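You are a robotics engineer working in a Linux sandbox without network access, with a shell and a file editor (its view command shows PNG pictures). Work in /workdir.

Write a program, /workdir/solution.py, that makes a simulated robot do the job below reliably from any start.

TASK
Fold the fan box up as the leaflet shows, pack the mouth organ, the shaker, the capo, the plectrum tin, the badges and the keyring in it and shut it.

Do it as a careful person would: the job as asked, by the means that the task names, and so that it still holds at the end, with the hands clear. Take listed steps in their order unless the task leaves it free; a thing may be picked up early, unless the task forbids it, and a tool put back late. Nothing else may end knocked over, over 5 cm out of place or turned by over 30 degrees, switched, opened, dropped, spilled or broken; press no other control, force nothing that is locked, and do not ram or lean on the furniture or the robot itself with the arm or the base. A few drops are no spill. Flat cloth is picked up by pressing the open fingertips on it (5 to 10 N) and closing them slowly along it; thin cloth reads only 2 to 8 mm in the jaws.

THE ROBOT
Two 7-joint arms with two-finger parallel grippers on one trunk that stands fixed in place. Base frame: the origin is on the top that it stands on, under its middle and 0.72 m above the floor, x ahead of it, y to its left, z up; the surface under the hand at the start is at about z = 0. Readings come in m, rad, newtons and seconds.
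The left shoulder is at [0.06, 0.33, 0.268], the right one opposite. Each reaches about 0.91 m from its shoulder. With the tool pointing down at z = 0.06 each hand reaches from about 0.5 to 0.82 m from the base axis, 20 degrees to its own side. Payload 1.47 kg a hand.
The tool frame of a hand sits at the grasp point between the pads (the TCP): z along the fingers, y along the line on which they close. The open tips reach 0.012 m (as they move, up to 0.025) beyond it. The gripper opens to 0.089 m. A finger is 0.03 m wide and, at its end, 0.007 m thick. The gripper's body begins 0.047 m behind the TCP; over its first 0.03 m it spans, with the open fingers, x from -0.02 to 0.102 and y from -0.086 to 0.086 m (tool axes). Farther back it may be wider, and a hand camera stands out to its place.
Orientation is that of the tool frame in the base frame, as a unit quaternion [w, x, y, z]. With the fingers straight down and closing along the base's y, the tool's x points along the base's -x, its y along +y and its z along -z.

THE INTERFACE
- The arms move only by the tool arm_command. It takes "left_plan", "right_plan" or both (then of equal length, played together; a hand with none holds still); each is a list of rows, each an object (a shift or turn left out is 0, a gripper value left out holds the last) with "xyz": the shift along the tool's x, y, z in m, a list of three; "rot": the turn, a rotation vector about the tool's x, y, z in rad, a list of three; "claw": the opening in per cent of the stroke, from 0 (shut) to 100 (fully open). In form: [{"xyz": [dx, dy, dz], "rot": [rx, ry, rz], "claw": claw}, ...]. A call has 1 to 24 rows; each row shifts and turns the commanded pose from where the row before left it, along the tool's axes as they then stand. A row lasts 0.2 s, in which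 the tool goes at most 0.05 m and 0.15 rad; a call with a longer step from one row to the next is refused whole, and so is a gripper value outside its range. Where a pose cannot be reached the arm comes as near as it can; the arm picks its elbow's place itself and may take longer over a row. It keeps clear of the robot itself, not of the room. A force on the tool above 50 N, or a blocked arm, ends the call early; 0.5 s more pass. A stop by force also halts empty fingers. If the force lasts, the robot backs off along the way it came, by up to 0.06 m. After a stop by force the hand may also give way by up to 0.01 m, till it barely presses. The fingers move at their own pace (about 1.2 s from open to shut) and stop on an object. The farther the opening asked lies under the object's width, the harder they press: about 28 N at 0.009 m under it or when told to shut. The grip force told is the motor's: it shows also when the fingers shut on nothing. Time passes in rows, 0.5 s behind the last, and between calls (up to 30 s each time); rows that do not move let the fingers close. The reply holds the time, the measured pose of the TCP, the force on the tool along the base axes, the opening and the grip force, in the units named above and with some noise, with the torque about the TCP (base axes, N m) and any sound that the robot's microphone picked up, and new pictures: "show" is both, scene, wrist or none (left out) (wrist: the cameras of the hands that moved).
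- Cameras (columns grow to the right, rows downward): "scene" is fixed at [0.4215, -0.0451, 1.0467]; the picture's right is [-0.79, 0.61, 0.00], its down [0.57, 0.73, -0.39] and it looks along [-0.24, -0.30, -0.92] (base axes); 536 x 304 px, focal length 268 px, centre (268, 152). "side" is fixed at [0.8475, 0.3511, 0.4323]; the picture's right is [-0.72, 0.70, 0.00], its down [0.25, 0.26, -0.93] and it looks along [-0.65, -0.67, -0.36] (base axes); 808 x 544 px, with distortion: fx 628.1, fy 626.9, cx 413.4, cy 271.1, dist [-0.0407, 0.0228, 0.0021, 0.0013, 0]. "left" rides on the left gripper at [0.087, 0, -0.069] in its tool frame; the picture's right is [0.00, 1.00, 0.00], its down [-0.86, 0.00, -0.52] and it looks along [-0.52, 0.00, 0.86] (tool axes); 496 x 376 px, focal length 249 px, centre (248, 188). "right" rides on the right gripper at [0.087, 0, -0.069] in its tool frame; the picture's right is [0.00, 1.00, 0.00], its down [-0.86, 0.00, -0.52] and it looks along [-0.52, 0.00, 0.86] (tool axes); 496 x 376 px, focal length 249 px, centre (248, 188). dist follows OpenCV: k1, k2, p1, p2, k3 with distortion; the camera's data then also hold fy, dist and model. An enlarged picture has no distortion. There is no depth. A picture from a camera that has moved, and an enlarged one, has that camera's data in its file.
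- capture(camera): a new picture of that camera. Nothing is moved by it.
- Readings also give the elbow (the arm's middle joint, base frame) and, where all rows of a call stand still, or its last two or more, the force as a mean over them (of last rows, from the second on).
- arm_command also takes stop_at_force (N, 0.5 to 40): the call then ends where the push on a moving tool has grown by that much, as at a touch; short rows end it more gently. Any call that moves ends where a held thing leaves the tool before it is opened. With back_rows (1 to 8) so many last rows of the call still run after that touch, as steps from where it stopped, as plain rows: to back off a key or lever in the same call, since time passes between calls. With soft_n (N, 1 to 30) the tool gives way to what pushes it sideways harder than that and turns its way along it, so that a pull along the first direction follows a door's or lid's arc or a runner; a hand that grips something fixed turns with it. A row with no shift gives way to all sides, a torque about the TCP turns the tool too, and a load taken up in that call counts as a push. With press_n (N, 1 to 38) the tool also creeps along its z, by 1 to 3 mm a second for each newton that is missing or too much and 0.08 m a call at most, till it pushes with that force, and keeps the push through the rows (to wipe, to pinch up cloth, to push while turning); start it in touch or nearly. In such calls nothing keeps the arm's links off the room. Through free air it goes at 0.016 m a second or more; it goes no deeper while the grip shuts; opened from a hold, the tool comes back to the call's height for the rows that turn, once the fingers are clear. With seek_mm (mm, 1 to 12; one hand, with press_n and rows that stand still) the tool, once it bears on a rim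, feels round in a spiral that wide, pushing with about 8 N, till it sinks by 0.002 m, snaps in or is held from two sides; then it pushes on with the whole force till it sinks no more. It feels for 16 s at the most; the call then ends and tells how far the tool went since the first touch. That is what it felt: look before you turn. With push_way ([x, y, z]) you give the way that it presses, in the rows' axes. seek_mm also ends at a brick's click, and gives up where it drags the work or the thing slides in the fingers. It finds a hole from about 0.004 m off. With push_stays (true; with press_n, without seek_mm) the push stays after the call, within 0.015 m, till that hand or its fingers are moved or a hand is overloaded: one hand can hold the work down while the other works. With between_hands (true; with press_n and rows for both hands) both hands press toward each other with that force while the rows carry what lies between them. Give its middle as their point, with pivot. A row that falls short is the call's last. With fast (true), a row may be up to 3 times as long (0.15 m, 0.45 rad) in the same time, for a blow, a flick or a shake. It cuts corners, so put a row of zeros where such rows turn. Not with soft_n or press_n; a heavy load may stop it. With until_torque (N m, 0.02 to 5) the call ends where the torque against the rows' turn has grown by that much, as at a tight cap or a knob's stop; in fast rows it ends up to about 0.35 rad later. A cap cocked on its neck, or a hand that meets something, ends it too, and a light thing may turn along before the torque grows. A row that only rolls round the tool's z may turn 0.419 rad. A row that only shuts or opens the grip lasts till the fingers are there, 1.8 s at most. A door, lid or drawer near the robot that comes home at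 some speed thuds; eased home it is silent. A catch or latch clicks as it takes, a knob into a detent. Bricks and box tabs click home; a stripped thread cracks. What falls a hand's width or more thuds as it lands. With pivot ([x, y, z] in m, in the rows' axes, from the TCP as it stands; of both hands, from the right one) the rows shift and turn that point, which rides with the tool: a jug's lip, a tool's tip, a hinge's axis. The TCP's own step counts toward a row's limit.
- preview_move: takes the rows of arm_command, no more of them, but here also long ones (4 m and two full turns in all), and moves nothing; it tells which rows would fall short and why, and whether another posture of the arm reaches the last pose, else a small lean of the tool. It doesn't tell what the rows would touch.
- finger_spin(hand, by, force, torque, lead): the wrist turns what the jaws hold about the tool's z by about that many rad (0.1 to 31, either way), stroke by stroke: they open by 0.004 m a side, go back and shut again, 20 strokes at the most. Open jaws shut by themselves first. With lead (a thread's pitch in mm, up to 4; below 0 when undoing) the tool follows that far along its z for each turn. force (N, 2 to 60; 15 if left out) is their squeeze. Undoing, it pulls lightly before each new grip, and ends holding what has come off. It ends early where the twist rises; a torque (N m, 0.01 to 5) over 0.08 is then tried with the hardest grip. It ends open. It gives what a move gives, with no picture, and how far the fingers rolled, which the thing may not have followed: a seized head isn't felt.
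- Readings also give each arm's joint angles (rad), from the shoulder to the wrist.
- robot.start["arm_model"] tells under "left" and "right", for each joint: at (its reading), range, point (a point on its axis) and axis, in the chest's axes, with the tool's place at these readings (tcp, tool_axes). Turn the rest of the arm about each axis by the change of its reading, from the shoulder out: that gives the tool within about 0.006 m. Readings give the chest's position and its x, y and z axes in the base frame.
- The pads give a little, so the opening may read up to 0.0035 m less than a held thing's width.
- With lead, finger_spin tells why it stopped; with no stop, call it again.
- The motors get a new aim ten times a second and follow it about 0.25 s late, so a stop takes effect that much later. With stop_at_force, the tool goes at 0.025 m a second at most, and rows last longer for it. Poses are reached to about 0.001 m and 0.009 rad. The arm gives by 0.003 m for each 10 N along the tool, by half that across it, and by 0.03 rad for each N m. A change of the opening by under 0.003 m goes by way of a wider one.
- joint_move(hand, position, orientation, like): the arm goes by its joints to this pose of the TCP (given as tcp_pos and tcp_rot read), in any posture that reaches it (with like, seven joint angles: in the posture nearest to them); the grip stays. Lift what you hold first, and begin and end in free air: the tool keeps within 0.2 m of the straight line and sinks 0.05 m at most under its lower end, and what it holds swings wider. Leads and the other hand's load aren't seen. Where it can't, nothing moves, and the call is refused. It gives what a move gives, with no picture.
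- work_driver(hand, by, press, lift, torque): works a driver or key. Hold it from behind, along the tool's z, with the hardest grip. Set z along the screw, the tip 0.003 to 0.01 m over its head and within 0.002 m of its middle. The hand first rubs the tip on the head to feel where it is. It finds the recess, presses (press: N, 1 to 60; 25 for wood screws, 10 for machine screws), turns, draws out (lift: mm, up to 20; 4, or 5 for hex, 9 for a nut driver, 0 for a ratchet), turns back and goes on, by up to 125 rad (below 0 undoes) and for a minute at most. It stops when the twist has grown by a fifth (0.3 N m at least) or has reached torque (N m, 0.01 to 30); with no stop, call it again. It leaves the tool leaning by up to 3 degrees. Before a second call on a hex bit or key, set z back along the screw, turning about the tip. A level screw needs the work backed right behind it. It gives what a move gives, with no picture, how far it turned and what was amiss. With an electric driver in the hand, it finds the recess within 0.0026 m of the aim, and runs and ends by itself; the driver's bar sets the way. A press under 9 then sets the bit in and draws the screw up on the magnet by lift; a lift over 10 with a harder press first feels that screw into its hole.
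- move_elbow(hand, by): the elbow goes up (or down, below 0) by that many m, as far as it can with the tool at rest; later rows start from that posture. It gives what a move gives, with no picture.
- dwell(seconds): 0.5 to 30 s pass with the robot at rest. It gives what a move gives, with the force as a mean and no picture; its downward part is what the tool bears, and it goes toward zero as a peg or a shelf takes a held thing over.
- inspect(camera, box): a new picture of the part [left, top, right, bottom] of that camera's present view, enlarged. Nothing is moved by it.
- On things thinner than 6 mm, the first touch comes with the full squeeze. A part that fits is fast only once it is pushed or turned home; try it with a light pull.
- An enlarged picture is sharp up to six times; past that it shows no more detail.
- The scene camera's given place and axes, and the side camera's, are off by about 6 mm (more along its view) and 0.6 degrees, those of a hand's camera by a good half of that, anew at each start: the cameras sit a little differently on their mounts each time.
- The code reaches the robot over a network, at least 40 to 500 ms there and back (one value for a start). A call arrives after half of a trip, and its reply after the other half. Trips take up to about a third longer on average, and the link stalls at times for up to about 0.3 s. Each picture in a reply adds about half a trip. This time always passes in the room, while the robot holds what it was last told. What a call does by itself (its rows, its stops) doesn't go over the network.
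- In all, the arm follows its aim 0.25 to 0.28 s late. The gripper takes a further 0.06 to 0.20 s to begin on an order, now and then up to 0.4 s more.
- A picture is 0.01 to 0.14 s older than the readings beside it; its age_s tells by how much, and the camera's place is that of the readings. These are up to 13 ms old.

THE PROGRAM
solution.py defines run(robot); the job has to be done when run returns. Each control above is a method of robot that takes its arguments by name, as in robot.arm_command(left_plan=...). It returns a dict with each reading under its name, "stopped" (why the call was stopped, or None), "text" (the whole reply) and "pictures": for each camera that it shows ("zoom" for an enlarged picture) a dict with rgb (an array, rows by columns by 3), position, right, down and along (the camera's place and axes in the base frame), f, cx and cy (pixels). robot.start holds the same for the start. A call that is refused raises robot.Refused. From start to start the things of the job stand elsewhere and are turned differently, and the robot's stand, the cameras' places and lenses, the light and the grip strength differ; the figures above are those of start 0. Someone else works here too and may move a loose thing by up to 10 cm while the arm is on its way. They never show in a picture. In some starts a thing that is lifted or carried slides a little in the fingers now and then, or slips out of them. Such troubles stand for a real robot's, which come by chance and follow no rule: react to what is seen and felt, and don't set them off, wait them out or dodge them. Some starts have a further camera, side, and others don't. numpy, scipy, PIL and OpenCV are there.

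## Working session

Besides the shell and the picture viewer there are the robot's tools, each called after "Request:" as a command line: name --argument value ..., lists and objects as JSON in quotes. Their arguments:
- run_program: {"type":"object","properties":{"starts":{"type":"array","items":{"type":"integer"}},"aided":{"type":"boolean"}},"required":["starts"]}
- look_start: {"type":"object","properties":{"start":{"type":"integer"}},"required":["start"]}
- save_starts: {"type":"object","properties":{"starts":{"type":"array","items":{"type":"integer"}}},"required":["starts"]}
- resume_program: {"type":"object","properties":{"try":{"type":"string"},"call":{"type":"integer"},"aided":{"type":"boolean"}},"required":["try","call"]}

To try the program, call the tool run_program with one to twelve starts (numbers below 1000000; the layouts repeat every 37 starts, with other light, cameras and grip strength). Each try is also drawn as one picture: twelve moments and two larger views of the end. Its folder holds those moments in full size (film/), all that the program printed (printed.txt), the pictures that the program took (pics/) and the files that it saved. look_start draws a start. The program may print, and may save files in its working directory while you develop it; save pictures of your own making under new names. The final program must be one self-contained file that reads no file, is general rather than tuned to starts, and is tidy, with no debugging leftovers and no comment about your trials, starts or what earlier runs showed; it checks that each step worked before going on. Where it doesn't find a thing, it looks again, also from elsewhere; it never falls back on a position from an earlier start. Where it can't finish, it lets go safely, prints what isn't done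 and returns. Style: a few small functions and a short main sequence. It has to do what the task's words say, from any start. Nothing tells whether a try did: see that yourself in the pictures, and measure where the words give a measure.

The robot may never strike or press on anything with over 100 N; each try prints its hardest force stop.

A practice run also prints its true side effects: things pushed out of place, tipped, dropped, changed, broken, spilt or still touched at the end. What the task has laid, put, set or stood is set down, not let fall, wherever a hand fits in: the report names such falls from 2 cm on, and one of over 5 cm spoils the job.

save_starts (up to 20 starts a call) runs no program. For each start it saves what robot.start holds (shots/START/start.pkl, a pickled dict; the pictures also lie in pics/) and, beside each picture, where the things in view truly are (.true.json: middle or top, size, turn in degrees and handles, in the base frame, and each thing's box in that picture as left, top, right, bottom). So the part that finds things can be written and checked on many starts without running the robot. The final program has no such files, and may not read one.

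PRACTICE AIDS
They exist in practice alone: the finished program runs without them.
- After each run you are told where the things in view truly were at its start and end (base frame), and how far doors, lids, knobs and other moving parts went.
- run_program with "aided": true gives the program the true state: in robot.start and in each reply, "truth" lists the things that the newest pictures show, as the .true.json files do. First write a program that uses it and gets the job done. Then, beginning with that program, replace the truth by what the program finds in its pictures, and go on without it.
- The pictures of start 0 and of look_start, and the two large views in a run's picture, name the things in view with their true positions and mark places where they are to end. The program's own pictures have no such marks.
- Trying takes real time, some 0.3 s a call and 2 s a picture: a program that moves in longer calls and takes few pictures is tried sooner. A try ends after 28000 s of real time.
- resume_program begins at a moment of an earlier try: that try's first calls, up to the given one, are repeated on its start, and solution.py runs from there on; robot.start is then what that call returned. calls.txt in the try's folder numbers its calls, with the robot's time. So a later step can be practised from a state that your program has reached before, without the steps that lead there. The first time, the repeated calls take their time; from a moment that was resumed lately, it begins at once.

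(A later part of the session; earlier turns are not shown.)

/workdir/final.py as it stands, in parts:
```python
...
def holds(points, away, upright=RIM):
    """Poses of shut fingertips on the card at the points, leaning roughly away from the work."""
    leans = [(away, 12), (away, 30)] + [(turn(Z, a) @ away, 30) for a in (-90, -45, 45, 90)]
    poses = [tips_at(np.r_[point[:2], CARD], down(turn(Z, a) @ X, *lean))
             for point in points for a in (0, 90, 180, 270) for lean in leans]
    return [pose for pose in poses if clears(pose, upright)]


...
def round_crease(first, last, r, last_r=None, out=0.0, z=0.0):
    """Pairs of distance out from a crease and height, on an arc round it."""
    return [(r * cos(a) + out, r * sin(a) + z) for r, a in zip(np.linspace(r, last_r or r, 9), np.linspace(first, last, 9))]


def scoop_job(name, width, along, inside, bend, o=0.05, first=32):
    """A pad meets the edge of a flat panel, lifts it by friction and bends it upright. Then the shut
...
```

```bash
cd /workdir && sed -n '/^n11[5-9] /,/^n130 /p' runs/056_start11/moves.txt | cut -c1-190; echo; sed -n '/^n7[0-9] /,/^n105 /p' runs/056_start2/moves.txt | cut -c1-190 | head -34
```

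```text
n116 t243 joint l l p[0.3165 0.1581 0.1502] F[ 0.8 -0.4 -0.7] o0.0000 | r p[ 0.2931 -0.0345  0.2537] F[ 0.5  0.3 -0.5] o0.0000
n118 t246 arm_c ['l7'] l p[0.3092 0.136  0.0375] F[ 0.28 -0.2  -0.25] o0.0000 | r p[ 0.2931 -0.0346  0.2537] F[0.01 0.23 0.05] o0.0000
n119 t248 arm_c ['l9'] l p[0.3089 0.1333 0.0291] F[-0.5   0.16  9.23] o0.0000 | r p[ 0.2931 -0.0345  0.2537] F[-0.19 -0.27  0.25] o0.0000
n120 t249 arm_c ['l3'] l p[0.309  0.1333 0.0289] F[-2.91  1.16 16.58] o0.0000 | r p[ 0.2931 -0.0345  0.2537] F[ 0.33 -0.27 -0.06] o0.0000
n121 t250 arm_c ['l3'] l p[0.3089 0.1333 0.029 ] F[-0.27  0.75 12.74] o0.0000 | r p[ 0.2931 -0.0345  0.2537] F[-0.11  0.19 -0.17] o0.0000
n122 t254 joint r l p[0.3089 0.1333 0.029 ] F[-1.2  0.5 12.5] o0.0000 | r p[ 0.2144 -0.0816  0.15  ] F[-0.5 -0.5  0.9] o0.0000
n123 t259 arm_c ['r24'] l p[0.3086 0.1386 0.0298] F[-0.4 12.  18.1] o0.0000 | r p[ 0.2452 -0.0601  0.0415] F[  0.5 -20.    9.6] o0.0000
n124 t261 arm_c ['r5'] l p[0.3098 0.1341 0.0291] F[3.3 2.4 9.9] o0.0000 | r p[ 0.2639 -0.1144  0.04  ] F[-0.1 -0.1  0.1] o0.0000
n125 t262 arm_c ['r3'] l p[0.3097 0.1341 0.0291] F[ 2.7  1.4 10.9] o0.0000 | r p[ 0.3026 -0.1085  0.1496] F[ 0.4  0.  -0.6] o0.0000
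n126 t264 arm_c ['l4'] l p[0.3136 0.1607 0.1512] F[-0.1  0.1 -0.4] o0.0000 | r p[ 0.3029 -0.1081  0.1498] F[ 0.5 -0.3  1.2] o0.0000
n127 t266 joint l l p[0.2917 0.1793 0.2542] F[-0.4  0.7  0.5] o0.0000 | r p[ 0.3029 -0.1081  0.1498] F[0.3 0.3 0.9] o0.0000
n128 t270 joint r l p[0.2917 0.1792 0.2541] F[-0.8 -0.5  0.9] o0.0000 | r p[ 0.2916 -0.0338  0.254 ] F[0.2 0.1 0.3] o0.0000
n131 t280 joint l l p[0.3262 0.218  0.1502] F[-0.4  0.  -0.4] o0.0000 | r p[ 0.2918 -0.0338  0.2539] F[ 0.3  0.5 -0.1] o0.0000
n133 t282 arm_c ['l7'] l p[0.3196 0.1948 0.039 ] F[ 0.25 -0.01 -0.26] o0.0000 | r p[ 0.2917 -0.0339  0.2539] F[-0.19 -0.02 -0.02] o0.0000
n134 t285 arm_c ['l9'] l p[0.32   0.1927 0.0293] F[-4.56 -2.29 16.92] o0.0000 | r p[ 0.2917 -0.0338  0.2539] F[-0.19  0.14 -0.4 ] o0.0000
n135 t286 arm_c ['l4'] l p[0.3199 0.1926 0.0294] F[ 1.27  1.79 10.49] o0.0000 | r p[ 0.2917 -0.0338  0.2539] F[-0.01  0.33 -0.15] o0.0000
n136 t287 joint r l p[0.3199 0.1926 0.0294] F[ 1.   2.3 10.8] o0.0000 | r p[ 0.1944 -0.0448  0.1495] F[ 0.6  0.3 -0.5] o0.0000
n137 t293 arm_c ['r24'] l p[0.3198 0.1926 0.0294] F[ 2.1  0.9 10.2] o0.0000 | r p[0.2605 0.0019 0.0399] F[ 1.7 -1.9 -0.7] o0.0000
n138 t295 arm_c ['r5'] l p[0.3198 0.1925 0.0294] F[ 0.3  1.6 11. ] o0.0000 | r p[ 0.2798 -0.0536  0.0403] F[ 0.2 -1.1 -0.6] o0.0000
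n139 t296 arm_c ['r3'] l p[0.3198 0.1925 0.0294] F[1.7 2.2 9.5] o0.0000 | r p[ 0.28   -0.0539  0.1491] F[-1.3 -0.2 -1.1] o0.0000
n140 t298 arm_c ['l4'] l p[0.323  0.2168 0.1489] F[0.  0.  0.3] o0.0000 | r p[ 0.2802 -0.0537  0.1492] F[ 0.2  0.3 -1.1] o0.0000
n141 t300 joint l l p[0.3065 0.2375 0.2539] F[ 0.1 -0.5 -0.6] o0.0000 | r p[ 0.2802 -0.0537  0.1492] F[ 0.6 -0.3  0.1] o0.0000
n142 t302 joint r l p[0.3065 0.2372 0.254 ] F[0.2 0.1 0.2] o0.0000 | r p[0.3069 0.0248 0.255 ] F[0.2 0.8 0.9] o0.0000
n145 t307 joint r l p[0.3065 0.2372 0.254 ] F[ 0.1  0.7 -0.1] o0.0000 | r p[ 0.4112 -0.1044  0.1499] F[0.4 0.  0.4] o0.0000
n147 t310 arm_c ['r8'] l p[0.3065 0.2373 0.254 ] F[ 0.13 -0.24  0.11] o0.0000 | r p[ 0.3768 -0.0483  0.0368] F[ 0.22  0.34 -0.46] o0.0000
n148 t312 arm_c ['r9'] l p[0.3065 0.2372 0.254 ] F[-0.05 -0.04  0.06] o0.0000 | r p[ 0.3739 -0.045   0.0269] F[-0.95 -0.7   7.35] o0.0000
n149 t313 arm_c ['r4'] l p[0.3065 0.2372 0.254 ] F[-0.24  0.2   0.11] o0.0000 | r p[ 0.3739 -0.0452  0.0265] F[-1.85 -0.05 12.87] o0.0000
n150 t317 joint l l p[0.4349 0.1833 0.1495] F[-0.2  0.  -0.1] o0.0000 | r p[ 0.3739 -0.0452  0.0265] F[-2.4 -0.1 13.2] o0.0000
n151 t322 arm_c ['l24'] l p[0.3715 0.1389 0.0401] F[-0.8  0.1 -0.3] o0.0000 | r p[ 0.374  -0.0452  0.0265] F[-3.  -0.2 12.6] o0.0000
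n152 t324 arm_c ['l5'] l p[0.3479 0.197  0.0397] F[ 0.2  0.  -0.1] o0.0000 | r p[ 0.374  -0.0452  0.0265] F[-2.3 -1.  12.8] o0.0000
n153 t325 arm_c ['l3'] l p[0.3478 0.198  0.1503] F[0.2 0.  0.1] o0.0000 | r p[ 0.374  -0.0452  0.0265] F[-1.1 -0.1 12.6] o0.0000
n154 t327 arm_c ['r4'] l p[0.3479 0.1979 0.15  ] F[-0.3  0.6 -0.2] o0.0000 | r p[ 0.4101 -0.1111  0.1509] F[ 0.5  0.8 -0.3] o0.0000
n155 t330 joint l l p[0.3053 0.2403 0.2542] F[ 0.9 -0.3 -0.4] o0.0000 | r p[ 0.4106 -0.1111  0.1512] F[ 0.3 -0.4  0.4] o0.0000
n156 t332 joint r l p[0.3053 0.2403 0.2539] F[0.  0.4 0.1] o0.0000 | r p[0.3053 0.0271 0.2541] F[ 0.1  0.8 -0.4] o0.0000
n159 t338 joint r l p[0.3054 0.2403 0.254 ] F[ 0.7 -0.9  0.2] o0.0000 | r p[ 0.3612 -0.1118  0.1504] F[ 0.  -0.3 -0.5] o0.0000
n161 t340 arm_c ['r8'] l p[0.3053 0.2403 0.2539] F[ 0.18  0.3  -0.1 ] o0.0000 | r p[ 0.319  -0.061   0.0378] F[0.16 0.19 0.08] o0.0000
n162 t343 arm_c ['r9'] l p[0.3053 0.2403 0.254 ] F[-0.18 -0.31 -0.26] o0.0000 | r p[ 0.3175 -0.0584  0.028 ] F[-1.81  1.28  9.55] o0.0000
n163 t344 arm_c ['r3'] l p[0.3053 0.2403 0.254 ] F[-0.1   0.07 -0.21] o0.0000 | r p[ 0.3175 -0.0585  0.0279] F[-1.23  0.07 11.91] o0.0000
n164 t346 joint l l p[0.1666 0.0741 0.1504] F[ 0.7  0.1 -0.3] o0.0000 | r p[ 0.3175 -0.0585  0.0279] F[-1.1  0.4 11.6] o0.0000
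n165 t352 arm_c ['l24'] l p[0.239  0.1014 0.0403] F[0.2 1.6 0.2] o0.0000 | r p[ 0.3175 -0.0585  0.0279] F[-1.1 -0.5 12.1] o0.0000
n166 t354 arm_c ['l5'] l p[0.229  0.1665 0.0442] F[4.9 0.8 8.4] o0.0000 | r p[ 0.3168 -0.0577  0.0276] F[-3.1  0.  14.6] o0.0000
n167 t355 arm_c ['l3'] l p[0.2348 0.1295 0.1494] F[ 0.2 -0.5 -0.2] o0.0000 | r p[ 0.3168 -0.0577  0.0276] F[-2.6 -0.4 15.1] o0.0000
n168 t356 arm_c ['r4'] l p[0.2349 0.129  0.1494] F[ 0.6 -0.2  0.4] o0.0000 | r p[ 0.3631 -0.1158  0.15  ] F[ 0.  -0.3 -0.4] o0.0000
n169 t359 joint l l p[0.3043 0.2387 0.2544] F[-0.4  0.   0.1] o0.0000 | r p[ 0.363  -0.1158  0.1499] F[-0.3 -0.6  0.5] o0.0000
n170 t361 joint r l p[0.3043 0.2384 0.2543] F[-0.1 -0.2  0.3] o0.0000 | r p[0.3041 0.0257 0.254 ] F[ 0.6  0.5 -0.4] o0.0000
n173 t367 joint l l p[0.3216 0.2444 0.1502] F[-0.2  0.2 -0.1] o0.0000 | r p[0.3053 0.0256 0.2539] F[-0.4  0.2  0.2] o0.0000
n175 t369 arm_c ['l8'] l p[0.2892 0.1894 0.0401] F[-0.12 -0.4  -0.13] o0.0000 | r p[0.3053 0.0256 0.2538] F[-0.21 -0.09 -0.21] o0.0000
n176 t372 arm_c ['l10'] l p[0.288  0.1863 0.0292] F[-4.07  0.79 22.63] o0.0000 | r p[0.3052 0.0255 0.2539] F[ 0.45 -0.27  0.17] o0.0000
n177 t374 joint r l p[0.288  0.1863 0.0291] F[-3.8  1.1 23.5] o0.0000 | r p[ 0.3527 -0.1026  0.1499] F[-0.1  0.  -0.5] o0.0000
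n178 t376 arm_c ['r1'] l p[0.2881 0.1863 0.0291] F[-3.5   1.25 22.9 ] o0.0000 | r p[ 0.3531 -0.1028  0.1498] F[-0.09  0.11 -0.1 ] o0.0845
n179 t378 arm_c ['r8'] l p[0.2881 0.1863 0.0292] F[-3.81  0.66 22.56] o0.0000 | r p[ 0.3493 -0.0897  0.0246] F[ 0.12 -0.13 -0.29] o0.0845
n180 t380 arm_c ['r7'] l p[0.2881 0.1862 0.0292] F[-3.69  0.96 22.6 ] o0.0000 | r p[ 0.3506 -0.09    0.0182] F[-1.46 -0.64  3.92] o0.0852
n181 t383 arm_c ['r7'] l p[0.2881 0.1865 0.0292] F[-3.7   1.63 22.9 ] o0.0000 | r p[ 0.3487 -0.0801  0.0167] F[  4.02 -13.98   5.4 ] o0.0885
n182 t387 arm_c ['r15'] l p[0.2883 0.1876 0.0292] F[-3.58  4.13 22.98] o0.0000 | r p[ 0.3378 -0.0439  0.0916] F[ 0.36 -4.22  1.73] o0.0862
n183 t388 arm_c ['r3'] l p[0.2883 0.1876 0.0292] F[-3.1  3.6 23. ] o0.0000 | r p[ 0.3524 -0.0943  0.0443] F[ 0.3 -1.3 -0.5] o0.0847
n184 t389 arm_c ['r1'] l p[0.2883 0.1876 0.0292] F[-3.4  4.5 22.3] o0.0000 | r p[ 0.3509 -0.0897  0.0245] F[-0.8 -0.4  0.4] o0.0847
n185 t391 arm_c ['r6'] l p[0.2883 0.1876 0.0292] F[-4.   3.6 23.4] o0.0000 | r p[ 0.3463 -0.0753  0.0184] F[ 0.6 -2.6  0.7] o0.0855
n186 t395 arm_c ['r18'] l p[0.2884 0.1876 0.0292] F[-3.66  3.9  22.88] o0.0000 | r p[0.32   0.0282 0.0973] F[ 1.2  -1.35  1.43] o0.0853
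n187 t397 arm_c ['r2'] l p[0.2884 0.1875 0.0292] F[-3.3  4.3 22.9] o0.0000 | r p[ 0.3285 -0.0042  0.0981] F[-0.9 -0.3  0. ] o0.0848
n188 t398 arm_c ['r2'] l p[0.2884 0.1875 0.0292] F[-3.   4.4 22.9] o0.0000 | r p[ 0.3299 -0.0095  0.1497] F[-0.9 -0.5 -0.7] o0.0848
n189 t399 arm_c ['l4'] l p[0.3229 0.2511 0.1492] F[-0.1  0.2  0. ] o0.0000 | r p[ 0.3302 -0.0091  0.1498] F[ 0.2  0.3 -0.2] o0.0848
n190 t401 joint l l p[0.3068 0.2112 0.2629] F[-0.7 -0.4  0.2] o0.0000 | r p[ 0.3301 -0.009   0.1498] F[0.3 0.  0.5] o0.0848
n191 t402 joint r l p[0.3067 0.2114 0.2624] F[ 0.4 -0.2 -0.5] o0.0000 | r p[0.2983 0.0245 0.2536] F[-0.3  0.6  0.3] o0.0848
n194 t409 joint l l p[0.3297 0.4803 0.3602] F[ 1.1 -0.2 -0.6] o0.0000 | r p[0.299  0.0246 0.2541] F[-0.7  0.  -1.4] o0.0848
n195 t411 joint r l p[0.3297 0.4803 0.3602] F[-0.3  0.8  0.2] o0.0000 | r p[ 0.3537 -0.1084  0.1502] F[-0.8 -0.3 -1.1] o0.0848
n196 t412 arm_c ['r1'] l p[0.3297 0.4804 0.3602] F[-0.1   0.06  0.04] o0.0000 | r p[ 0.3538 -0.1086  0.1501] F[-0.21 -0.2   0.21] o0.0701
n198 t414 arm_c ['r3'] l p[0.3296 0.4805 0.3602] F[-0.1  0.2 -1. ] o0.0000 | r p[ 0.3457 -0.076   0.0792] F[-0.4  0.9  0.9] o0.0701
n199 t416 arm_c ['r1'] l p[0.3297 0.4804 0.3602] F[ 0.02  0.18 -0.16] o0.0000 | r p[ 0.3458 -0.0759  0.0797] F[-0.07  0.07  0.23] o0.0028
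n200 t421 arm_c ['r20'] l p[0.3298 0.4802 0.3601] F[0.1 0.2 0. ] o0.0000 | r p[ 0.3411 -0.0602  0.0798] F[ 0.8  0.8 -0.2] o0.0028
n201 t423 arm_c ['r1'] l p[0.3298 0.4803 0.3601] F[-0.11  0.37  0.11] o0.0000 | r p[ 0.3409 -0.0604  0.0795] F[0.01 0.05 0.01] o0.0498
n202 t424 arm_c ['r2'] l p[0.3298 0.4802 0.3601] F[ 0.4 -0.8  0.1] o0.0000 | r p[ 0.3414 -0.0604  0.1494] F[-0.1 -0.2  0.3] o0.0498
n203 t426 joint l l p[0.3055 0.2156 0.2623] F[-1.  -1.  -0.1] o0.0000 | r p[ 0.3412 -0.0606  0.1494] F[0.  0.5 0.3] o0.0498
n204 t427 joint r l p[0.3057 0.2159 0.2627] F[ 0.1  0.2 -0.7] o0.0000 | r p[0.298  0.0284 0.2546] F[-0.8 -0.6 -0.1] o0.0498
n207 t434 joint l l p[0.3302 0.4806 0.3603] F[-0.3  0.2  0.2] o0.0000 | r p[0.2983 0.0285 0.2541] F[-0.1 -0.4 -0.9] o0.0498
n208 t436 joint r l p[0.3303 0.4801 0.3601] F[-1.4  0.8  0.1] o0.0000 | r p[0.401  0.094  0.1538] F[0.6 0.  0.6] o0.0498
n210 t438 arm_c ['r4'] l p[0.3303 0.48   0.3601] F[-0.8 -0.7 -0.1] o0.0000 | r p[0.4011 0.0936 0.0447] F[ 0.3  0.1 -0.7] o0.0498
n211 t440 arm_c ['r1'] l p[0.3303 0.48   0.36  ] F[-0.02 -0.03 -0.06] o0.0000 | r p[0.4006 0.0933 0.0446] F[-0.05  0.08  0.17] o0.0029
n212 t442 arm_c ['r1'] l p[0.3303 0.4801 0.36  ] F[0.03 0.04 0.18] o0.0000 | r p[0.4009 0.094  0.0445] F[-0.04 -0.15 -0.03] o0.0501
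n213 t443 arm_c ['r3'] l p[0.3303 0.48   0.36  ] F[ 0.6 -0.8  0. ] o0.0000 | r p[0.4005 0.0934 0.1545] F[-1.1  0.2 -1.2] o0.0501
n214 t445 joint l l p[0.3048 0.2147 0.2664] F[ 0.5 -0.2 -0.4] o0.0000 | r p[0.4006 0.0937 0.1545] F[ 0.2 -0.1 -0.6] o0.0501
n215 t447 joint r l p[0.305  0.215  0.2666] F[-0.4  0.6  0.7] o0.0000 | r p[0.2963 0.0279 0.2583] F[-0.3  0.  -0.4] o0.0501
n218 t452 joint l l p[0.3299 0.4802 0.3601] F[-1.3  0.8  0.3] o0.0000 | r p[0.2974 0.0275 0.2582] F[ 0.2  0.8 -0.4] o0.0501
n219 t455 joint r l p[0.33   0.48   0.3601] F[ 0.1 -0.4 -0.5] o0.0000 | r p[0.2149 0.0458 0.1536] F[-0.3 -0.5  0.1] o0.0501
n221 t456 arm_c ['r4'] l p[0.3299 0.48   0.3601] F[-0.3 -0.7  0. ] o0.0000 | r p[0.2151 0.0462 0.0438] F[-0.2 -0.6  0.3] o0.0501
n222 t458 arm_c ['r1'] l p[0.33   0.48   0.3601] F[ 0.09 -0.06  0.07] o0.0000 | r p[0.2152 0.0467 0.0438] F[-0.09  0.26  0.18] o0.0030
n223 t460 arm_c ['r1'] l p[0.33   0.48   0.3601] F[ 0.2   0.09 -0.03] o0.0000 | r p[0.2151 0.0464 0.0436] F[-0.16  0.02  0.27] o0.0497
n224 t461 arm_c ['r3'] l p[0.33 0.48 0.36] F[-0.8  0.2 -0.2] o0.0000 | r p[0.2151 0.0452 0.1533] F[ 1.2  0.8 -0.3] o0.0497
n225 t463 joint l l p[0.3054 0.2156 0.2663] F[-0.8  0.7  0. ] o0.0000 | r p[0.2153 0.0457 0.1538] F[0.5 0.  0.6] o0.0497
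n226 t466 joint r l p[0.3057 0.2157 0.2667] F[ 0.7 -0.1  0.2] o0.0000 | r p[0.2983 0.0274 0.2582] F[0.1 0.7 0.5] o0.0497

n71 t154 joint r l p[0.2612 0.3584 0.2537] F[ 0.3 -0.1 -0.1] o0.0000 | r p[0.3751 0.1499 0.1502] F[-0.2 -1.4 -0.2] o0.0002
n73 t156 arm_c ['r8'] l p[0.2611 0.3584 0.2537] F[ 0.14  0.04 -0.41] o0.0000 | r p[0.3205 0.1879 0.0363] F[0.07 0.1  0.21] o0.0002
n74 t159 arm_c ['r11'] l p[0.2611 0.3584 0.2538] F[ 0.17 -0.24  0.19] o0.0000 | r p[0.3191 0.1882 0.033 ] F[-1.29  1.07 16.35] o0.0002
n75 t161 arm_c ['r5'] l p[0.261  0.3584 0.2538] F[-0.09 -0.08  0.15] o0.0000 | r p[0.322  0.1889 0.0318] F[-0.55 -2.97 26.29] o0.0002
n76 t162 arm_c ['r4'] l p[0.261  0.3584 0.2538] F[0.54 0.18 0.17] o0.0000 | r p[0.3168 0.1881 0.031 ] F[-2.7  -3.7  27.67] o0.0002
n77 t164 arm_c ['r4'] l p[0.261  0.3584 0.2538] F[-0.03 -0.14  0.37] o0.0000 | r p[0.3138 0.1877 0.0304] F[-3.76 -3.46 29.65] o0.0002
n78 t165 arm_c ['r4'] l p[0.261  0.3584 0.2538] F[0.01 0.06 0.11] o0.0000 | r p[0.3094 0.187  0.0297] F[-2.96 -1.93 28.72] o0.0002
n79 t167 arm_c ['r4'] l p[0.261  0.3584 0.2538] F[0.01 0.05 0.  ] o0.0000 | r p[0.3063 0.1865 0.0293] F[-1.01  2.18 27.03] o0.0002
n80 t168 arm_c ['r4'] l p[0.261  0.3584 0.2538] F[-0.29  0.   -0.17] o0.0000 | r p[0.3061 0.1865 0.0291] F[-0.41 -0.16 30.95] o0.0002
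n81 t170 arm_c ['r5'] l p[0.2611 0.3584 0.2537] F[-0.2  0.1  0.1] o0.0000 | r p[0.3645 0.13   0.1526] F[ 1.1 -0.5  0.1] o0.0002
n82 t171 joint l l p[0.2592 0.3581 0.2545] F[ 0.3  0.1 -0.2] o0.0000 | r p[0.3653 0.1306 0.1525] F[ 0.1 -0.2  0.2] o0.0002
n83 t173 joint r l p[0.2593 0.358  0.2544] F[-1.   0.5 -0.8] o0.0000 | r p[0.2584 0.1444 0.2544] F[ 0.2 -0.6  0.1] o0.0002
n86 t181 joint r l p[0.2594 0.3581 0.2544] F[ 0.2 -0.2  0.3] o0.0000 | r p[0.3654 0.1941 0.1501] F[ 0.2 -0.7 -0.6] o0.0002
n88 t183 arm_c ['r8'] l p[0.2593 0.3581 0.2544] F[-0.15 -0.08  0.04] o0.0000 | r p[0.3139 0.2335 0.0388] F[ 0.29  0.   -0.41] o0.0002
n89 t186 arm_c ['r12'] l p[0.2593 0.358  0.2546] F[-0.06  0.01 -0.43] o0.0000 | r p[0.3062 0.2318 0.0321] F[-3.02 -1.16 20.41] o0.0002
n90 t188 arm_c ['r5'] l p[0.2593 0.358  0.2546] F[-0.15  0.09  0.26] o0.0000 | r p[0.3024 0.2314 0.0306] F[-5.16 -4.02 24.11] o0.0002
n91 t190 arm_c ['r5'] l p[0.2593 0.358  0.2546] F[-0.03 -0.01  0.46] o0.0000 | r p[0.2987 0.2308 0.0298] F[-3.44  0.67 25.82] o0.0002
n92 t191 arm_c ['r4'] l p[0.2592 0.358  0.2546] F[-0.14 -0.19 -0.47] o0.0000 | r p[0.2977 0.2308 0.0292] F[-1.61 -0.75 27.51] o0.0002
n93 t193 arm_c ['r4'] l p[0.2593 0.358  0.2546] F[ 0.29 -0.04  0.13] o0.0000 | r p[0.2961 0.2306 0.0293] F[ 0.24  0.75 26.68] o0.0002
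n94 t194 arm_c ['r4'] l p[0.2593 0.358  0.2546] F[0.03 0.02 0.06] o0.0000 | r p[0.2957 0.2305 0.0292] F[ 1.52  0.54 28.76] o0.0002
n95 t196 joint l l p[0.3304 0.4805 0.3606] F[ 1.1  0.3 -0.5] o0.0000 | r p[0.2955 0.2307 0.0292] F[ 0.9  0.2 29.2] o0.0002
n96 t198 joint l l p[0.2777 0.171  0.2563] F[2.1 2.1 3.2] o0.0000 | r p[0.296  0.2278 0.0294] F[ 1.9 -3.7 12.8] o0.0002
n97 t200 arm_c ['r5'] l p[0.2788 0.1721 0.2555] F[ 0.6 -0.2 -0.4] o0.0000 | r p[0.2994 0.2268 0.0376] F[ 0.9 -0.2  0.9] o0.0002
n98 t201 arm_c ['r4'] l p[0.2788 0.1721 0.2555] F[ 0.2 -0.2 -0.2] o0.0000 | r p[0.2975 0.2261 0.0519] F[ 0.8 -1.1  0. ] o0.0002
n99 t202 arm_c ['r3'] l p[0.2788 0.1721 0.2555] F[0.1 0.1 0.3] o0.0000 | r p[0.2973 0.2265 0.0521] F[ 0.9 -0.1  0.1] o0.0002
n100 t203 arm_c ['r4'] l p[0.2788 0.1721 0.2555] F[-0.1 -0.3 -0.3] o0.0000 | r p[0.2973 0.2265 0.0521] F[ 0.  -0.2 -1.2] o0.0002
n101 t206 joint r l p[0.2787 0.172  0.2555] F[-0.4 -0.1 -0.8] o0.0000 | r p[ 0.3297 -0.4804  0.3597] F[0.5 0.6 0.4] o0.0002
n102 t208 joint l l p[0.258  0.3517 0.254 ] F[0.4 0.8 0.1] o0.0000 | r p[ 0.3301 -0.4804  0.3594] F[-0.1 -1.   0.1] o0.0002
n103 t212 joint r l p[0.2583 0.3516 0.2542] F[0.7 0.4 0.2] o0.0000 | r p[0.2583 0.1387 0.2539] F[-0.3  0.1  0. ] o0.0002
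n106 t227 joint l l p[0.4176 0.1442 0.1498] F[-0.3  0.5  0.4] o0.0000 | r p[0.2588 0.1378 0.2539] F[0.4 1.1 0.3] o0.0002
n107 t228 arm_c ['l1'] l p[0.4176 0.1442 0.1499] F[0.01 0.08 0.17] o0.0000 | r p[0.2588 0.1379 0.254 ] F[ 0.31 -0.24 -0.17] o0.0002
n109 t231 arm_c ['l8'] l p[0.3771 0.0945 0.0369] F[-0.35 -0.11  0.03] o0.0000 | r p[0.2588 0.1378 0.254 ] F[-0.16  0.02  0.15] o0.0002
n110 t234 arm_c ['l11'] l p[0.3749 0.0912 0.0287] F[-0.54  3.25 18.68] o0.0002 | r p[0.2588 0.1378 0.2541] F[-0.01 -0.08  0.07] o0.0002
n111 t236 arm_c ['l5'] l p[0.3747 0.0914 0.0283] F[-2.94  2.55 30.83] o0.0007 | r p[0.2587 0.1378 0.2541] F[ 0.09 -0.12  0.2 ] o0.0002
```

```bash
cd /workdir && sed -n '/^n111 /,/^n121 /p;/^n131 /,/^n142 /p' runs/056_start2/moves.txt | cut -c1-150; echo; sed -n '/^n221 /,/^n238 /p;/^n263 /,/^n275 /p' runs/056_start2/moves.txt | cut -c1-150
```

```text
n111 t236 arm_c ['l5'] l p[0.3747 0.0914 0.0283] F[-2.94  2.55 30.83] o0.0007 | r p[0.2587 0.1378 0.2541] F[ 0.09 -0.12  0.2 ] o0.0002
n112 t238 arm_c ['l4'] l p[0.3746 0.091  0.0284] F[ 2.08  1.57 27.88] o0.0005 | r p[0.2587 0.1378 0.2541] F[-0.02 -0.04  0.31] o0.0002
n113 t241 joint r l p[0.3747 0.0908 0.0286] F[ 2.3  1.5 27.7] o0.0000 | r p[ 0.331  -0.4808  0.3601] F[-0.8  0.   0.6] o0.0002
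n114 t246 joint r l p[0.3746 0.091  0.0284] F[ 0.4  2.6 27.7] o0.0004 | r p[0.1795 0.0567 0.1502] F[0.8 0.8 0.2] o0.0002
n115 t249 arm_c ['r1'] l p[0.3746 0.0912 0.0282] F[ 0.55  1.23 28.58] o0.0013 | r p[0.1799 0.057  0.1503] F[-0.02 -0.09  0.02] o0.0496
n116 t251 arm_c ['r7'] l p[0.3746 0.0911 0.0282] F[ 0.59  0.86 28.64] o0.0013 | r p[0.1928 0.0564 0.032 ] F[0.12 0.05 0.12] o0.0496
n117 t254 arm_c ['r7'] l p[0.3745 0.091  0.0282] F[ 0.79  1.25 28.43] o0.0013 | r p[0.1909 0.0598 0.0255] F[-0.65 -2.29  5.77] o0.0498
n118 t257 arm_c ['r7'] l p[0.3746 0.0907 0.0283] F[ 1.15  1.36 28.02] o0.0013 | r p[0.2018 0.0633 0.025 ] F[-13.08  -1.69   8.06] o0.0525
n119 t258 arm_c ['r3'] l p[0.3748 0.0905 0.0286] F[ 1.77  1.38 27.78] o0.0000 | r p[0.2023 0.0631 0.0249] F[-15.53  -1.55  10.11] o0.0532
n120 t260 arm_c ['r7'] l p[0.3758 0.0905 0.0302] F[-0.1  0.4  3.3] o0.0000 | r p[0.2035 0.0628 0.0255] F[-0.7  0.4  1.2] o0.0500
n121 t261 arm_c ['l4'] l p[0.4166 0.1541 0.1637] F[ 0.3 -0.7  0.1] o0.0000 | r p[0.203  0.0626 0.0255] F[0.8 0.3 2.7] o0.0499
n131 t284 arm_c ['l5'] l p[0.3779 0.0901 0.0288] F[-0.91  3.13 31.66] o0.0000 | r p[0.3153 0.0799 0.254 ] F[-0.25 -0.22 -0.05] o0.0499
n132 t286 arm_c ['l4'] l p[0.3776 0.0904 0.0286] F[ 5.23 -0.41 24.6 ] o0.0003 | r p[0.3154 0.0799 0.254 ] F[ 0.07 -0.12  0.16] o0.0499
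n133 t289 joint r l p[0.3776 0.0902 0.0286] F[ 4.4 -0.2 26.6] o0.0000 | r p[ 0.3298 -0.48    0.3604] F[-0.7 -0.1 -0.3] o0.0499
n134 t293 joint r l p[0.3774 0.0902 0.0287] F[ 3.1 -0.1 26.6] o0.0000 | r p[0.1829 0.0545 0.1499] F[ 0.6 -0.6  0.2] o0.0499
n135 t294 arm_c ['r1'] l p[0.3772 0.0905 0.0285] F[ 3.49 -0.24 25.54] o0.0004 | r p[0.1829 0.0546 0.15  ] F[-0.14  0.13 -0.08] o0.0499
n136 t297 arm_c ['r7'] l p[0.3771 0.0906 0.0284] F[ 3.47 -0.03 26.05] o0.0009 | r p[0.1929 0.0587 0.0304] F[0.13 0.02 0.05] o0.0499
n137 t299 arm_c ['r6'] l p[0.3766 0.0907 0.0284] F[ 2.98  0.06 25.61] o0.0009 | r p[0.1973 0.0561 0.0259] F[-0.48 -0.33  3.2 ] o0.0499
n138 t302 arm_c ['r7'] l p[0.3768 0.0906 0.0285] F[ 3.14  0.23 25.59] o0.0000 | r p[0.2063 0.057  0.025 ] F[-15.39  -3.23   6.84] o0.0529
n139 t305 arm_c ['r7'] l p[0.3782 0.0909 0.0282] F[ 5.72  0.82 23.94] o0.0014 | r p[0.2136 0.0563 0.0477] F[-14.06  -2.3    1.65] o0.0529
n140 t307 arm_c ['r2'] l p[0.3783 0.0904 0.0287] F[ 3.   1.5 27.5] o0.0001 | r p[0.1941 0.0536 0.0525] F[-0.5  0.6  0.1] o0.0501
n141 t308 arm_c ['r1'] l p[0.3782 0.0904 0.0286] F[ 4.4  2.  27.1] o0.0001 | r p[0.1995 0.0545 0.0327] F[ 0.1 -0.1  0.7] o0.0501
n142 t311 arm_c ['r6'] l p[0.378  0.0904 0.0287] F[ 3.8  1.2 25.2] o0.0001 | r p[0.2083 0.0574 0.0268] F[-12.7  -2.2  -0.1] o0.0525

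n221 t489 arm_c ['r1'] l p[0.3116 0.2436 0.0287] F[-1.42  1.35 17.97] o0.0010 | r p[ 0.4072 -0.042   0.1505] F[ 0.07  0.01 -0.13] o0.0842
n222 t492 arm_c ['r8'] l p[0.3119 0.2436 0.0287] F[-2.82  1.12 18.97] o0.0010 | r p[ 0.3464 -0.0365  0.0274] F[-0.12  0.01 -0.4 ] o0.0842
n223 t495 arm_c ['r6'] l p[0.3129 0.2435 0.0282] F[-2.42  0.8  18.44] o0.0047 | r p[ 0.3518 -0.0353  0.0228] F[-2.66 -0.52  4.57] o0.0850
n224 t498 arm_c ['r7'] l p[0.3115 0.2447 0.0288] F[-2.13  4.17 18.44] o0.0000 | r p[ 0.3526 -0.0251  0.0214] F[  1.8  -12.74   3.77] o0.0883
n225 t502 arm_c ['r15'] l p[0.3122 0.2443 0.0286] F[-1.83  4.53 18.5 ] o0.0007 | r p[0.3462 0.0144 0.0957] F[-0.07  0.16 -0.12] o0.0858
n226 t504 arm_c ['r3'] l p[0.3122 0.2441 0.0287] F[-1.5  3.6 19.1] o0.0004 | r p[ 0.3542 -0.0372  0.0525] F[0.3 0.3 0.4] o0.0858
n227 t506 arm_c ['r4'] l p[0.3118 0.2441 0.029 ] F[-1.34  1.77 18.19] o0.0001 | r p[ 0.3542 -0.0331  0.0314] F[ 0.17  0.04 -0.38] o0.0858
n228 t509 arm_c ['r9'] l p[0.3125 0.244  0.0287] F[-1.63  2.09 18.59] o0.0003 | r p[ 0.3484 -0.0375  0.0216] F[-0.9  -1.29  6.5 ] o0.0866
n229 t512 arm_c ['r7'] l p[0.3126 0.244  0.0286] F[-1.36  1.87 18.36] o0.0010 | r p[ 0.3476 -0.0254  0.0212] F[ 1.72 -9.13  7.75] o0.0883
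n230 t513 arm_c ['r3'] l p[0.3113 0.2441 0.0289] F[-1.7   2.9  17.08] o0.0002 | r p[ 0.3474 -0.0245  0.0208] F[  0.69 -11.22   7.69] o0.0883
n231 t518 arm_c ['r15'] l p[0.3119 0.2443 0.0287] F[-2.81  3.81 18.62] o0.0008 | r p[0.3401 0.0108 0.0949] F[-0.3  -0.09  0.14] o0.0854
n232 t520 arm_c ['r4'] l p[0.3119 0.2441 0.0288] F[-3.1  2.4 20.7] o0.0000 | r p[ 0.3496 -0.0432  0.05  ] F[-0.2  1.   0.3] o0.0854
n233 t522 arm_c ['r4'] l p[0.3123 0.244  0.0288] F[-1.94  2.5  18.68] o0.0002 | r p[ 0.3497 -0.0377  0.0302] F[ 0.12  0.1  -0.31] o0.0854
n234 t525 arm_c ['r7'] l p[0.3119 0.2439 0.0287] F[-1.31  1.93 17.48] o0.0007 | r p[ 0.3476 -0.0365  0.0215] F[-2.84 -3.04 10.3 ] o0.0870
n235 t526 arm_c ['r1'] l p[0.3117 0.2439 0.0288] F[-2.7  3.1 17.3] o0.0000 | r p[ 0.3478 -0.0358  0.0225] F[-0.7 -1.4  6. ] o0.0864
n236 t528 arm_c ['r7'] l p[0.3118 0.2438 0.0289] F[-2.56  2.23 19.27] o0.0000 | r p[ 0.3468 -0.0245  0.0216] F[ 1.79 -9.37  6.26] o0.0879
n237 t530 arm_c ['r3'] l p[0.312  0.2439 0.0287] F[-1.67  1.77 18.02] o0.0009 | r p[ 0.3468 -0.0242  0.0216] F[  1.91 -10.17   4.88] o0.0879
n238 t534 arm_c ['r14'] l p[0.3122 0.2441 0.0288] F[-2.19  3.4  18.48] o0.0003 | r p[0.3396 0.0118 0.0925] F[0.12 0.14 0.22] o0.0854
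n263 t596 arm_c ['r8'] l p[0.3122 0.2509 0.0276] F[-1.2   0.84 23.39] o0.0088 | r p[ 0.3382 -0.0325  0.0239] F[ 0.02 -0.05 -0.06] o0.0856
n264 t598 arm_c ['r6'] l p[0.3098 0.251  0.0288] F[-2.32  0.53 24.79] o0.0001 | r p[ 0.3374 -0.0283  0.0184] F[0.17 0.08 3.06] o0.0860
n265 t601 arm_c ['r7'] l p[0.31   0.2519 0.029 ] F[-2.37  3.95 24.45] o0.0001 | r p[ 0.3361 -0.0206  0.0165] F[  2.74 -16.02   4.48] o0.0884
n266 t605 arm_c ['r15'] l p[0.3107 0.2521 0.0286] F[-2.14  4.57 24.23] o0.0009 | r p[0.3298 0.022  0.0921] F[0.1  0.02 0.1 ] o0.0849
n267 t607 arm_c ['r3'] l p[0.3107 0.252  0.0287] F[ 0.   5.2 24.6] o0.0009 | r p[ 0.3383 -0.0331  0.0461] F[-0.2 -0.7 -0.3] o0.0849
n268 t609 arm_c ['r4'] l p[0.3106 0.2517 0.0287] F[-1.57  3.81 23.98] o0.0003 | r p[ 0.3372 -0.0293  0.0269] F[ 0.1   0.   -0.17] o0.0849
n269 t612 arm_c ['r8'] l p[0.3109 0.2516 0.0287] F[-2.16  4.27 24.53] o0.0007 | r p[ 0.3371 -0.0297  0.017 ] F[-2.03 -1.88  6.26] o0.0863
n270 t613 arm_c ['r1'] l p[0.3108 0.2517 0.0285] F[-2.2  4.2 25.5] o0.0003 | r p[ 0.3368 -0.0288  0.0179] F[-2.  -1.2  5.2] o0.0856
n271 t616 arm_c ['r7'] l p[0.3105 0.2517 0.0288] F[-1.73  3.06 23.92] o0.0000 | r p[ 0.3358 -0.0195  0.0166] F[  0.84 -13.93   5.46] o0.0885
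n272 t620 arm_c ['r14'] l p[0.3111 0.2519 0.0285] F[-0.63  4.03 22.91] o0.0009 | r p[0.3307 0.0171 0.0885] F[-0.46 -3.47  0.86] o0.0862
n273 t623 arm_c ['r3'] l p[0.311  0.2517 0.0285] F[-1.9  3.9 24.4] o0.0005 | r p[ 0.3395 -0.0324  0.0421] F[ 1.  -0.4  0.1] o0.0850
n274 t624 arm_c ['r1'] l p[0.3119 0.2517 0.0281] F[ 2.  0. 20.] o0.0041 | r p[ 0.3399 -0.0279  0.0225] F[-0.2 -0.1 -0.9] o0.0850
n275 t626 arm_c ['r6'] l p[0.3109 0.2514 0.0288] F[-2.5  3.1 23.6] o0.0008 | r p[ 0.3351 -0.0144  0.0184] F[ 3.2 -4.7  0.7] o0.0859
```

View /workdir/runs/056_start2/film.png

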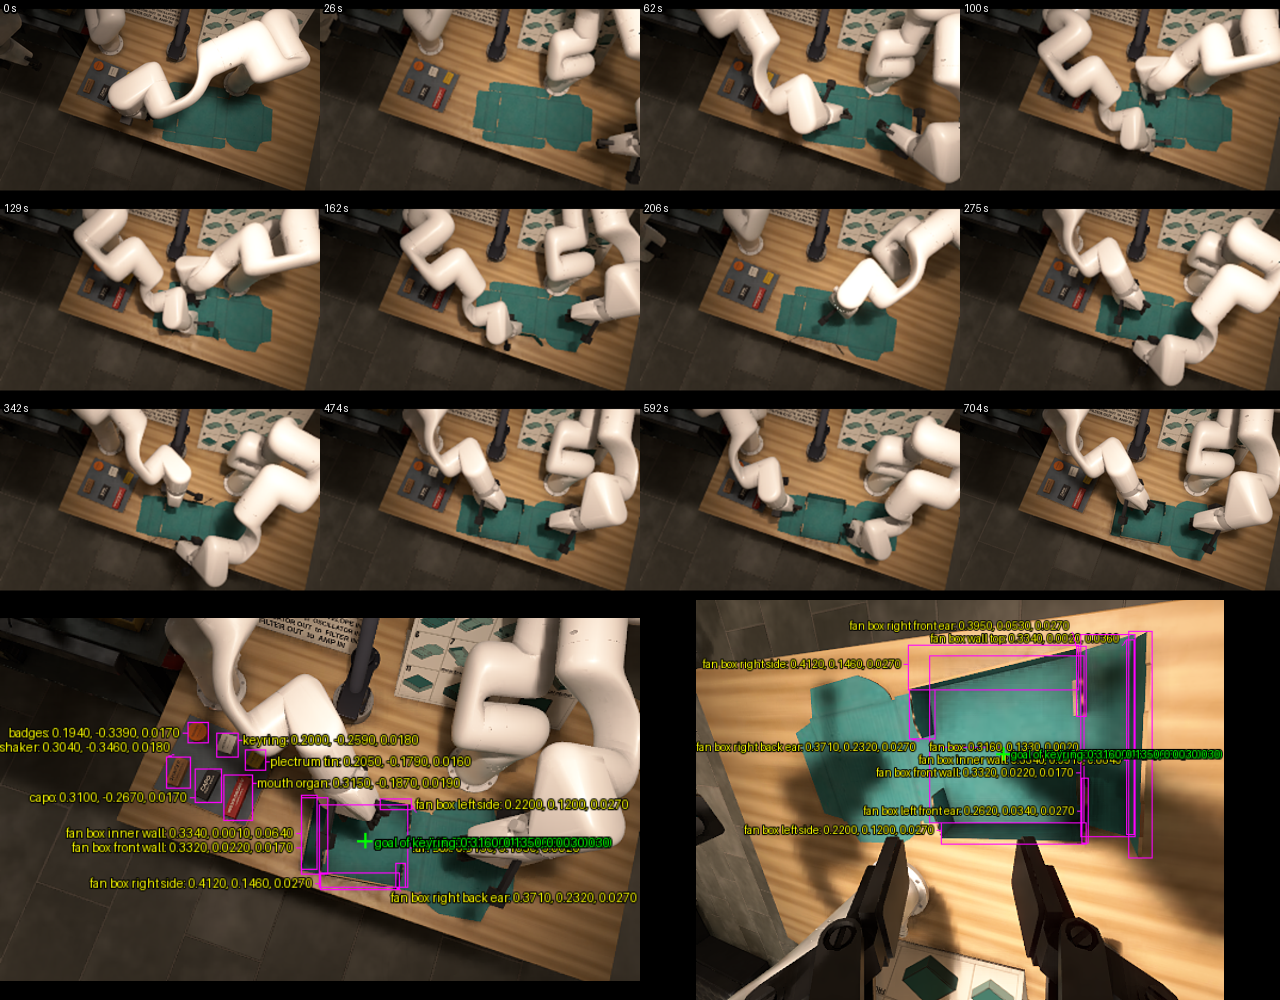

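```bash
cd /workdir && cat > /tmp/h.py <<'EOF'
import re,sys
exec(open('/workdir/final.py').read())
np.set_printoptions(suppress=True, precision=2)
J={'right side':scoop_job('right side', 0.051, (-0.05, 0, 0.05), (0.115, 0.14), round_crease(0, 96, 0.043)),'left side':scoop_job('left side', 0.051, (-0.05, 0, 0.05), (0.115, 0.14), round_crease(0, 96, 0.043)),
'front wall':scoop_job('front wall', 0.1055, (0,), (0.15, 0.2), round_crease(0, 96, 0.098, 0.078), 0.085, 48)}
for n,idx in (('left side',[45,71,15,44]),('right side',[52,7,51]),('front wall',[20,24])):
    for i in idx:
        h=J[n].holds[i]; print(n,i,h.p*1000,'Rz',h.R[2],'zaxis',h.R[:,2])
for s in (0,2,8,11):
    L=[l for l in open('runs/056_start%d/moves.txt'%s)]
    out=[]
    for l in L:
        m=re.findall(r'([lr]) p\[(.*?)\] F\[(.*?)\] o([\d.]+)',l)
        for h,p,F,o in m:
            F=np.array(F.split(),float); o=float(o)
            if F[2]>15 and 0.0004<o<0.02: out.append('%s%s:%.1f/%.0f'%(l.split()[0],h,o*1000,F[2]))
    print(s,' '.join(out))
EOF
python3 /tmp/h.py
```

```text
left side 45 [52.17 -8.67 31.3 ] Rz [-0.35 -0.35 -0.87] zaxis [-0.35  0.35 -0.87]
left side 71 [52.17 41.33 31.3 ] Rz [-0.35 -0.35 -0.87] zaxis [-0.35  0.35 -0.87]
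left side 15 [ 52.17 -41.33  31.3 ] Rz [-0.35  0.35 -0.87] zaxis [-0.35 -0.35 -0.87]
left side 44 [55.76  0.   31.23] Rz [-0.5   0.   -0.87] zaxis [-0.5   0.   -0.87]
right side 52 [-52.17  -8.67  31.3 ] Rz [-0.35  0.35 -0.87] zaxis [ 0.35  0.35 -0.87]
right side 7 [-30.76 -50.    31.23] Rz [-0.5   0.   -0.87] zaxis [ 0.5   0.   -0.87]
right side 51 [-52.17   8.67  31.3 ] Rz [-0.35 -0.35 -0.87] zaxis [ 0.35 -0.35 -0.87]
front wall 20 [  8.67 117.17  31.3 ] Rz [-0.35 -0.35 -0.87] zaxis [-0.35 -0.35 -0.87]
front wall 24 [ 12.26 108.5   31.23] Rz [ 0.5  -0.   -0.87] zaxis [-0.5  -0.   -0.87]
0 
2 n111l:0.7/31 n112l:0.5/28 n115l:1.3/29 n116l:1.3/29 n117l:1.3/28 n118l:1.3/28 n130l:0.8/19 n136l:0.9/26 n137l:0.9/26 n139l:1.4/24 n143l:1.2/25 n145l:1.8/24 n147l:1.5/26 n148l:1.5/26 n150l:0.6/26 n152l:1.2/26 n219l:1.0/18 n220l:1.0/19 n221l:1.0/18 n222l:1.0/19 n223l:4.7/18 n225l:0.7/18 n229l:1.0/18 n231l:0.8/19 n234l:0.7/17 n237l:0.9/18 n243l:0.8/18 n246l:0.5/18 n247l:0.5/18 n251l:0.7/17 n263l:8.8/23 n266l:0.9/24 n267l:0.9/25 n269l:0.7/25 n272l:0.9/23 n273l:0.5/24 n274l:4.1/20 n275l:0.8/24 n277l:0.5/25
8 
11 
```

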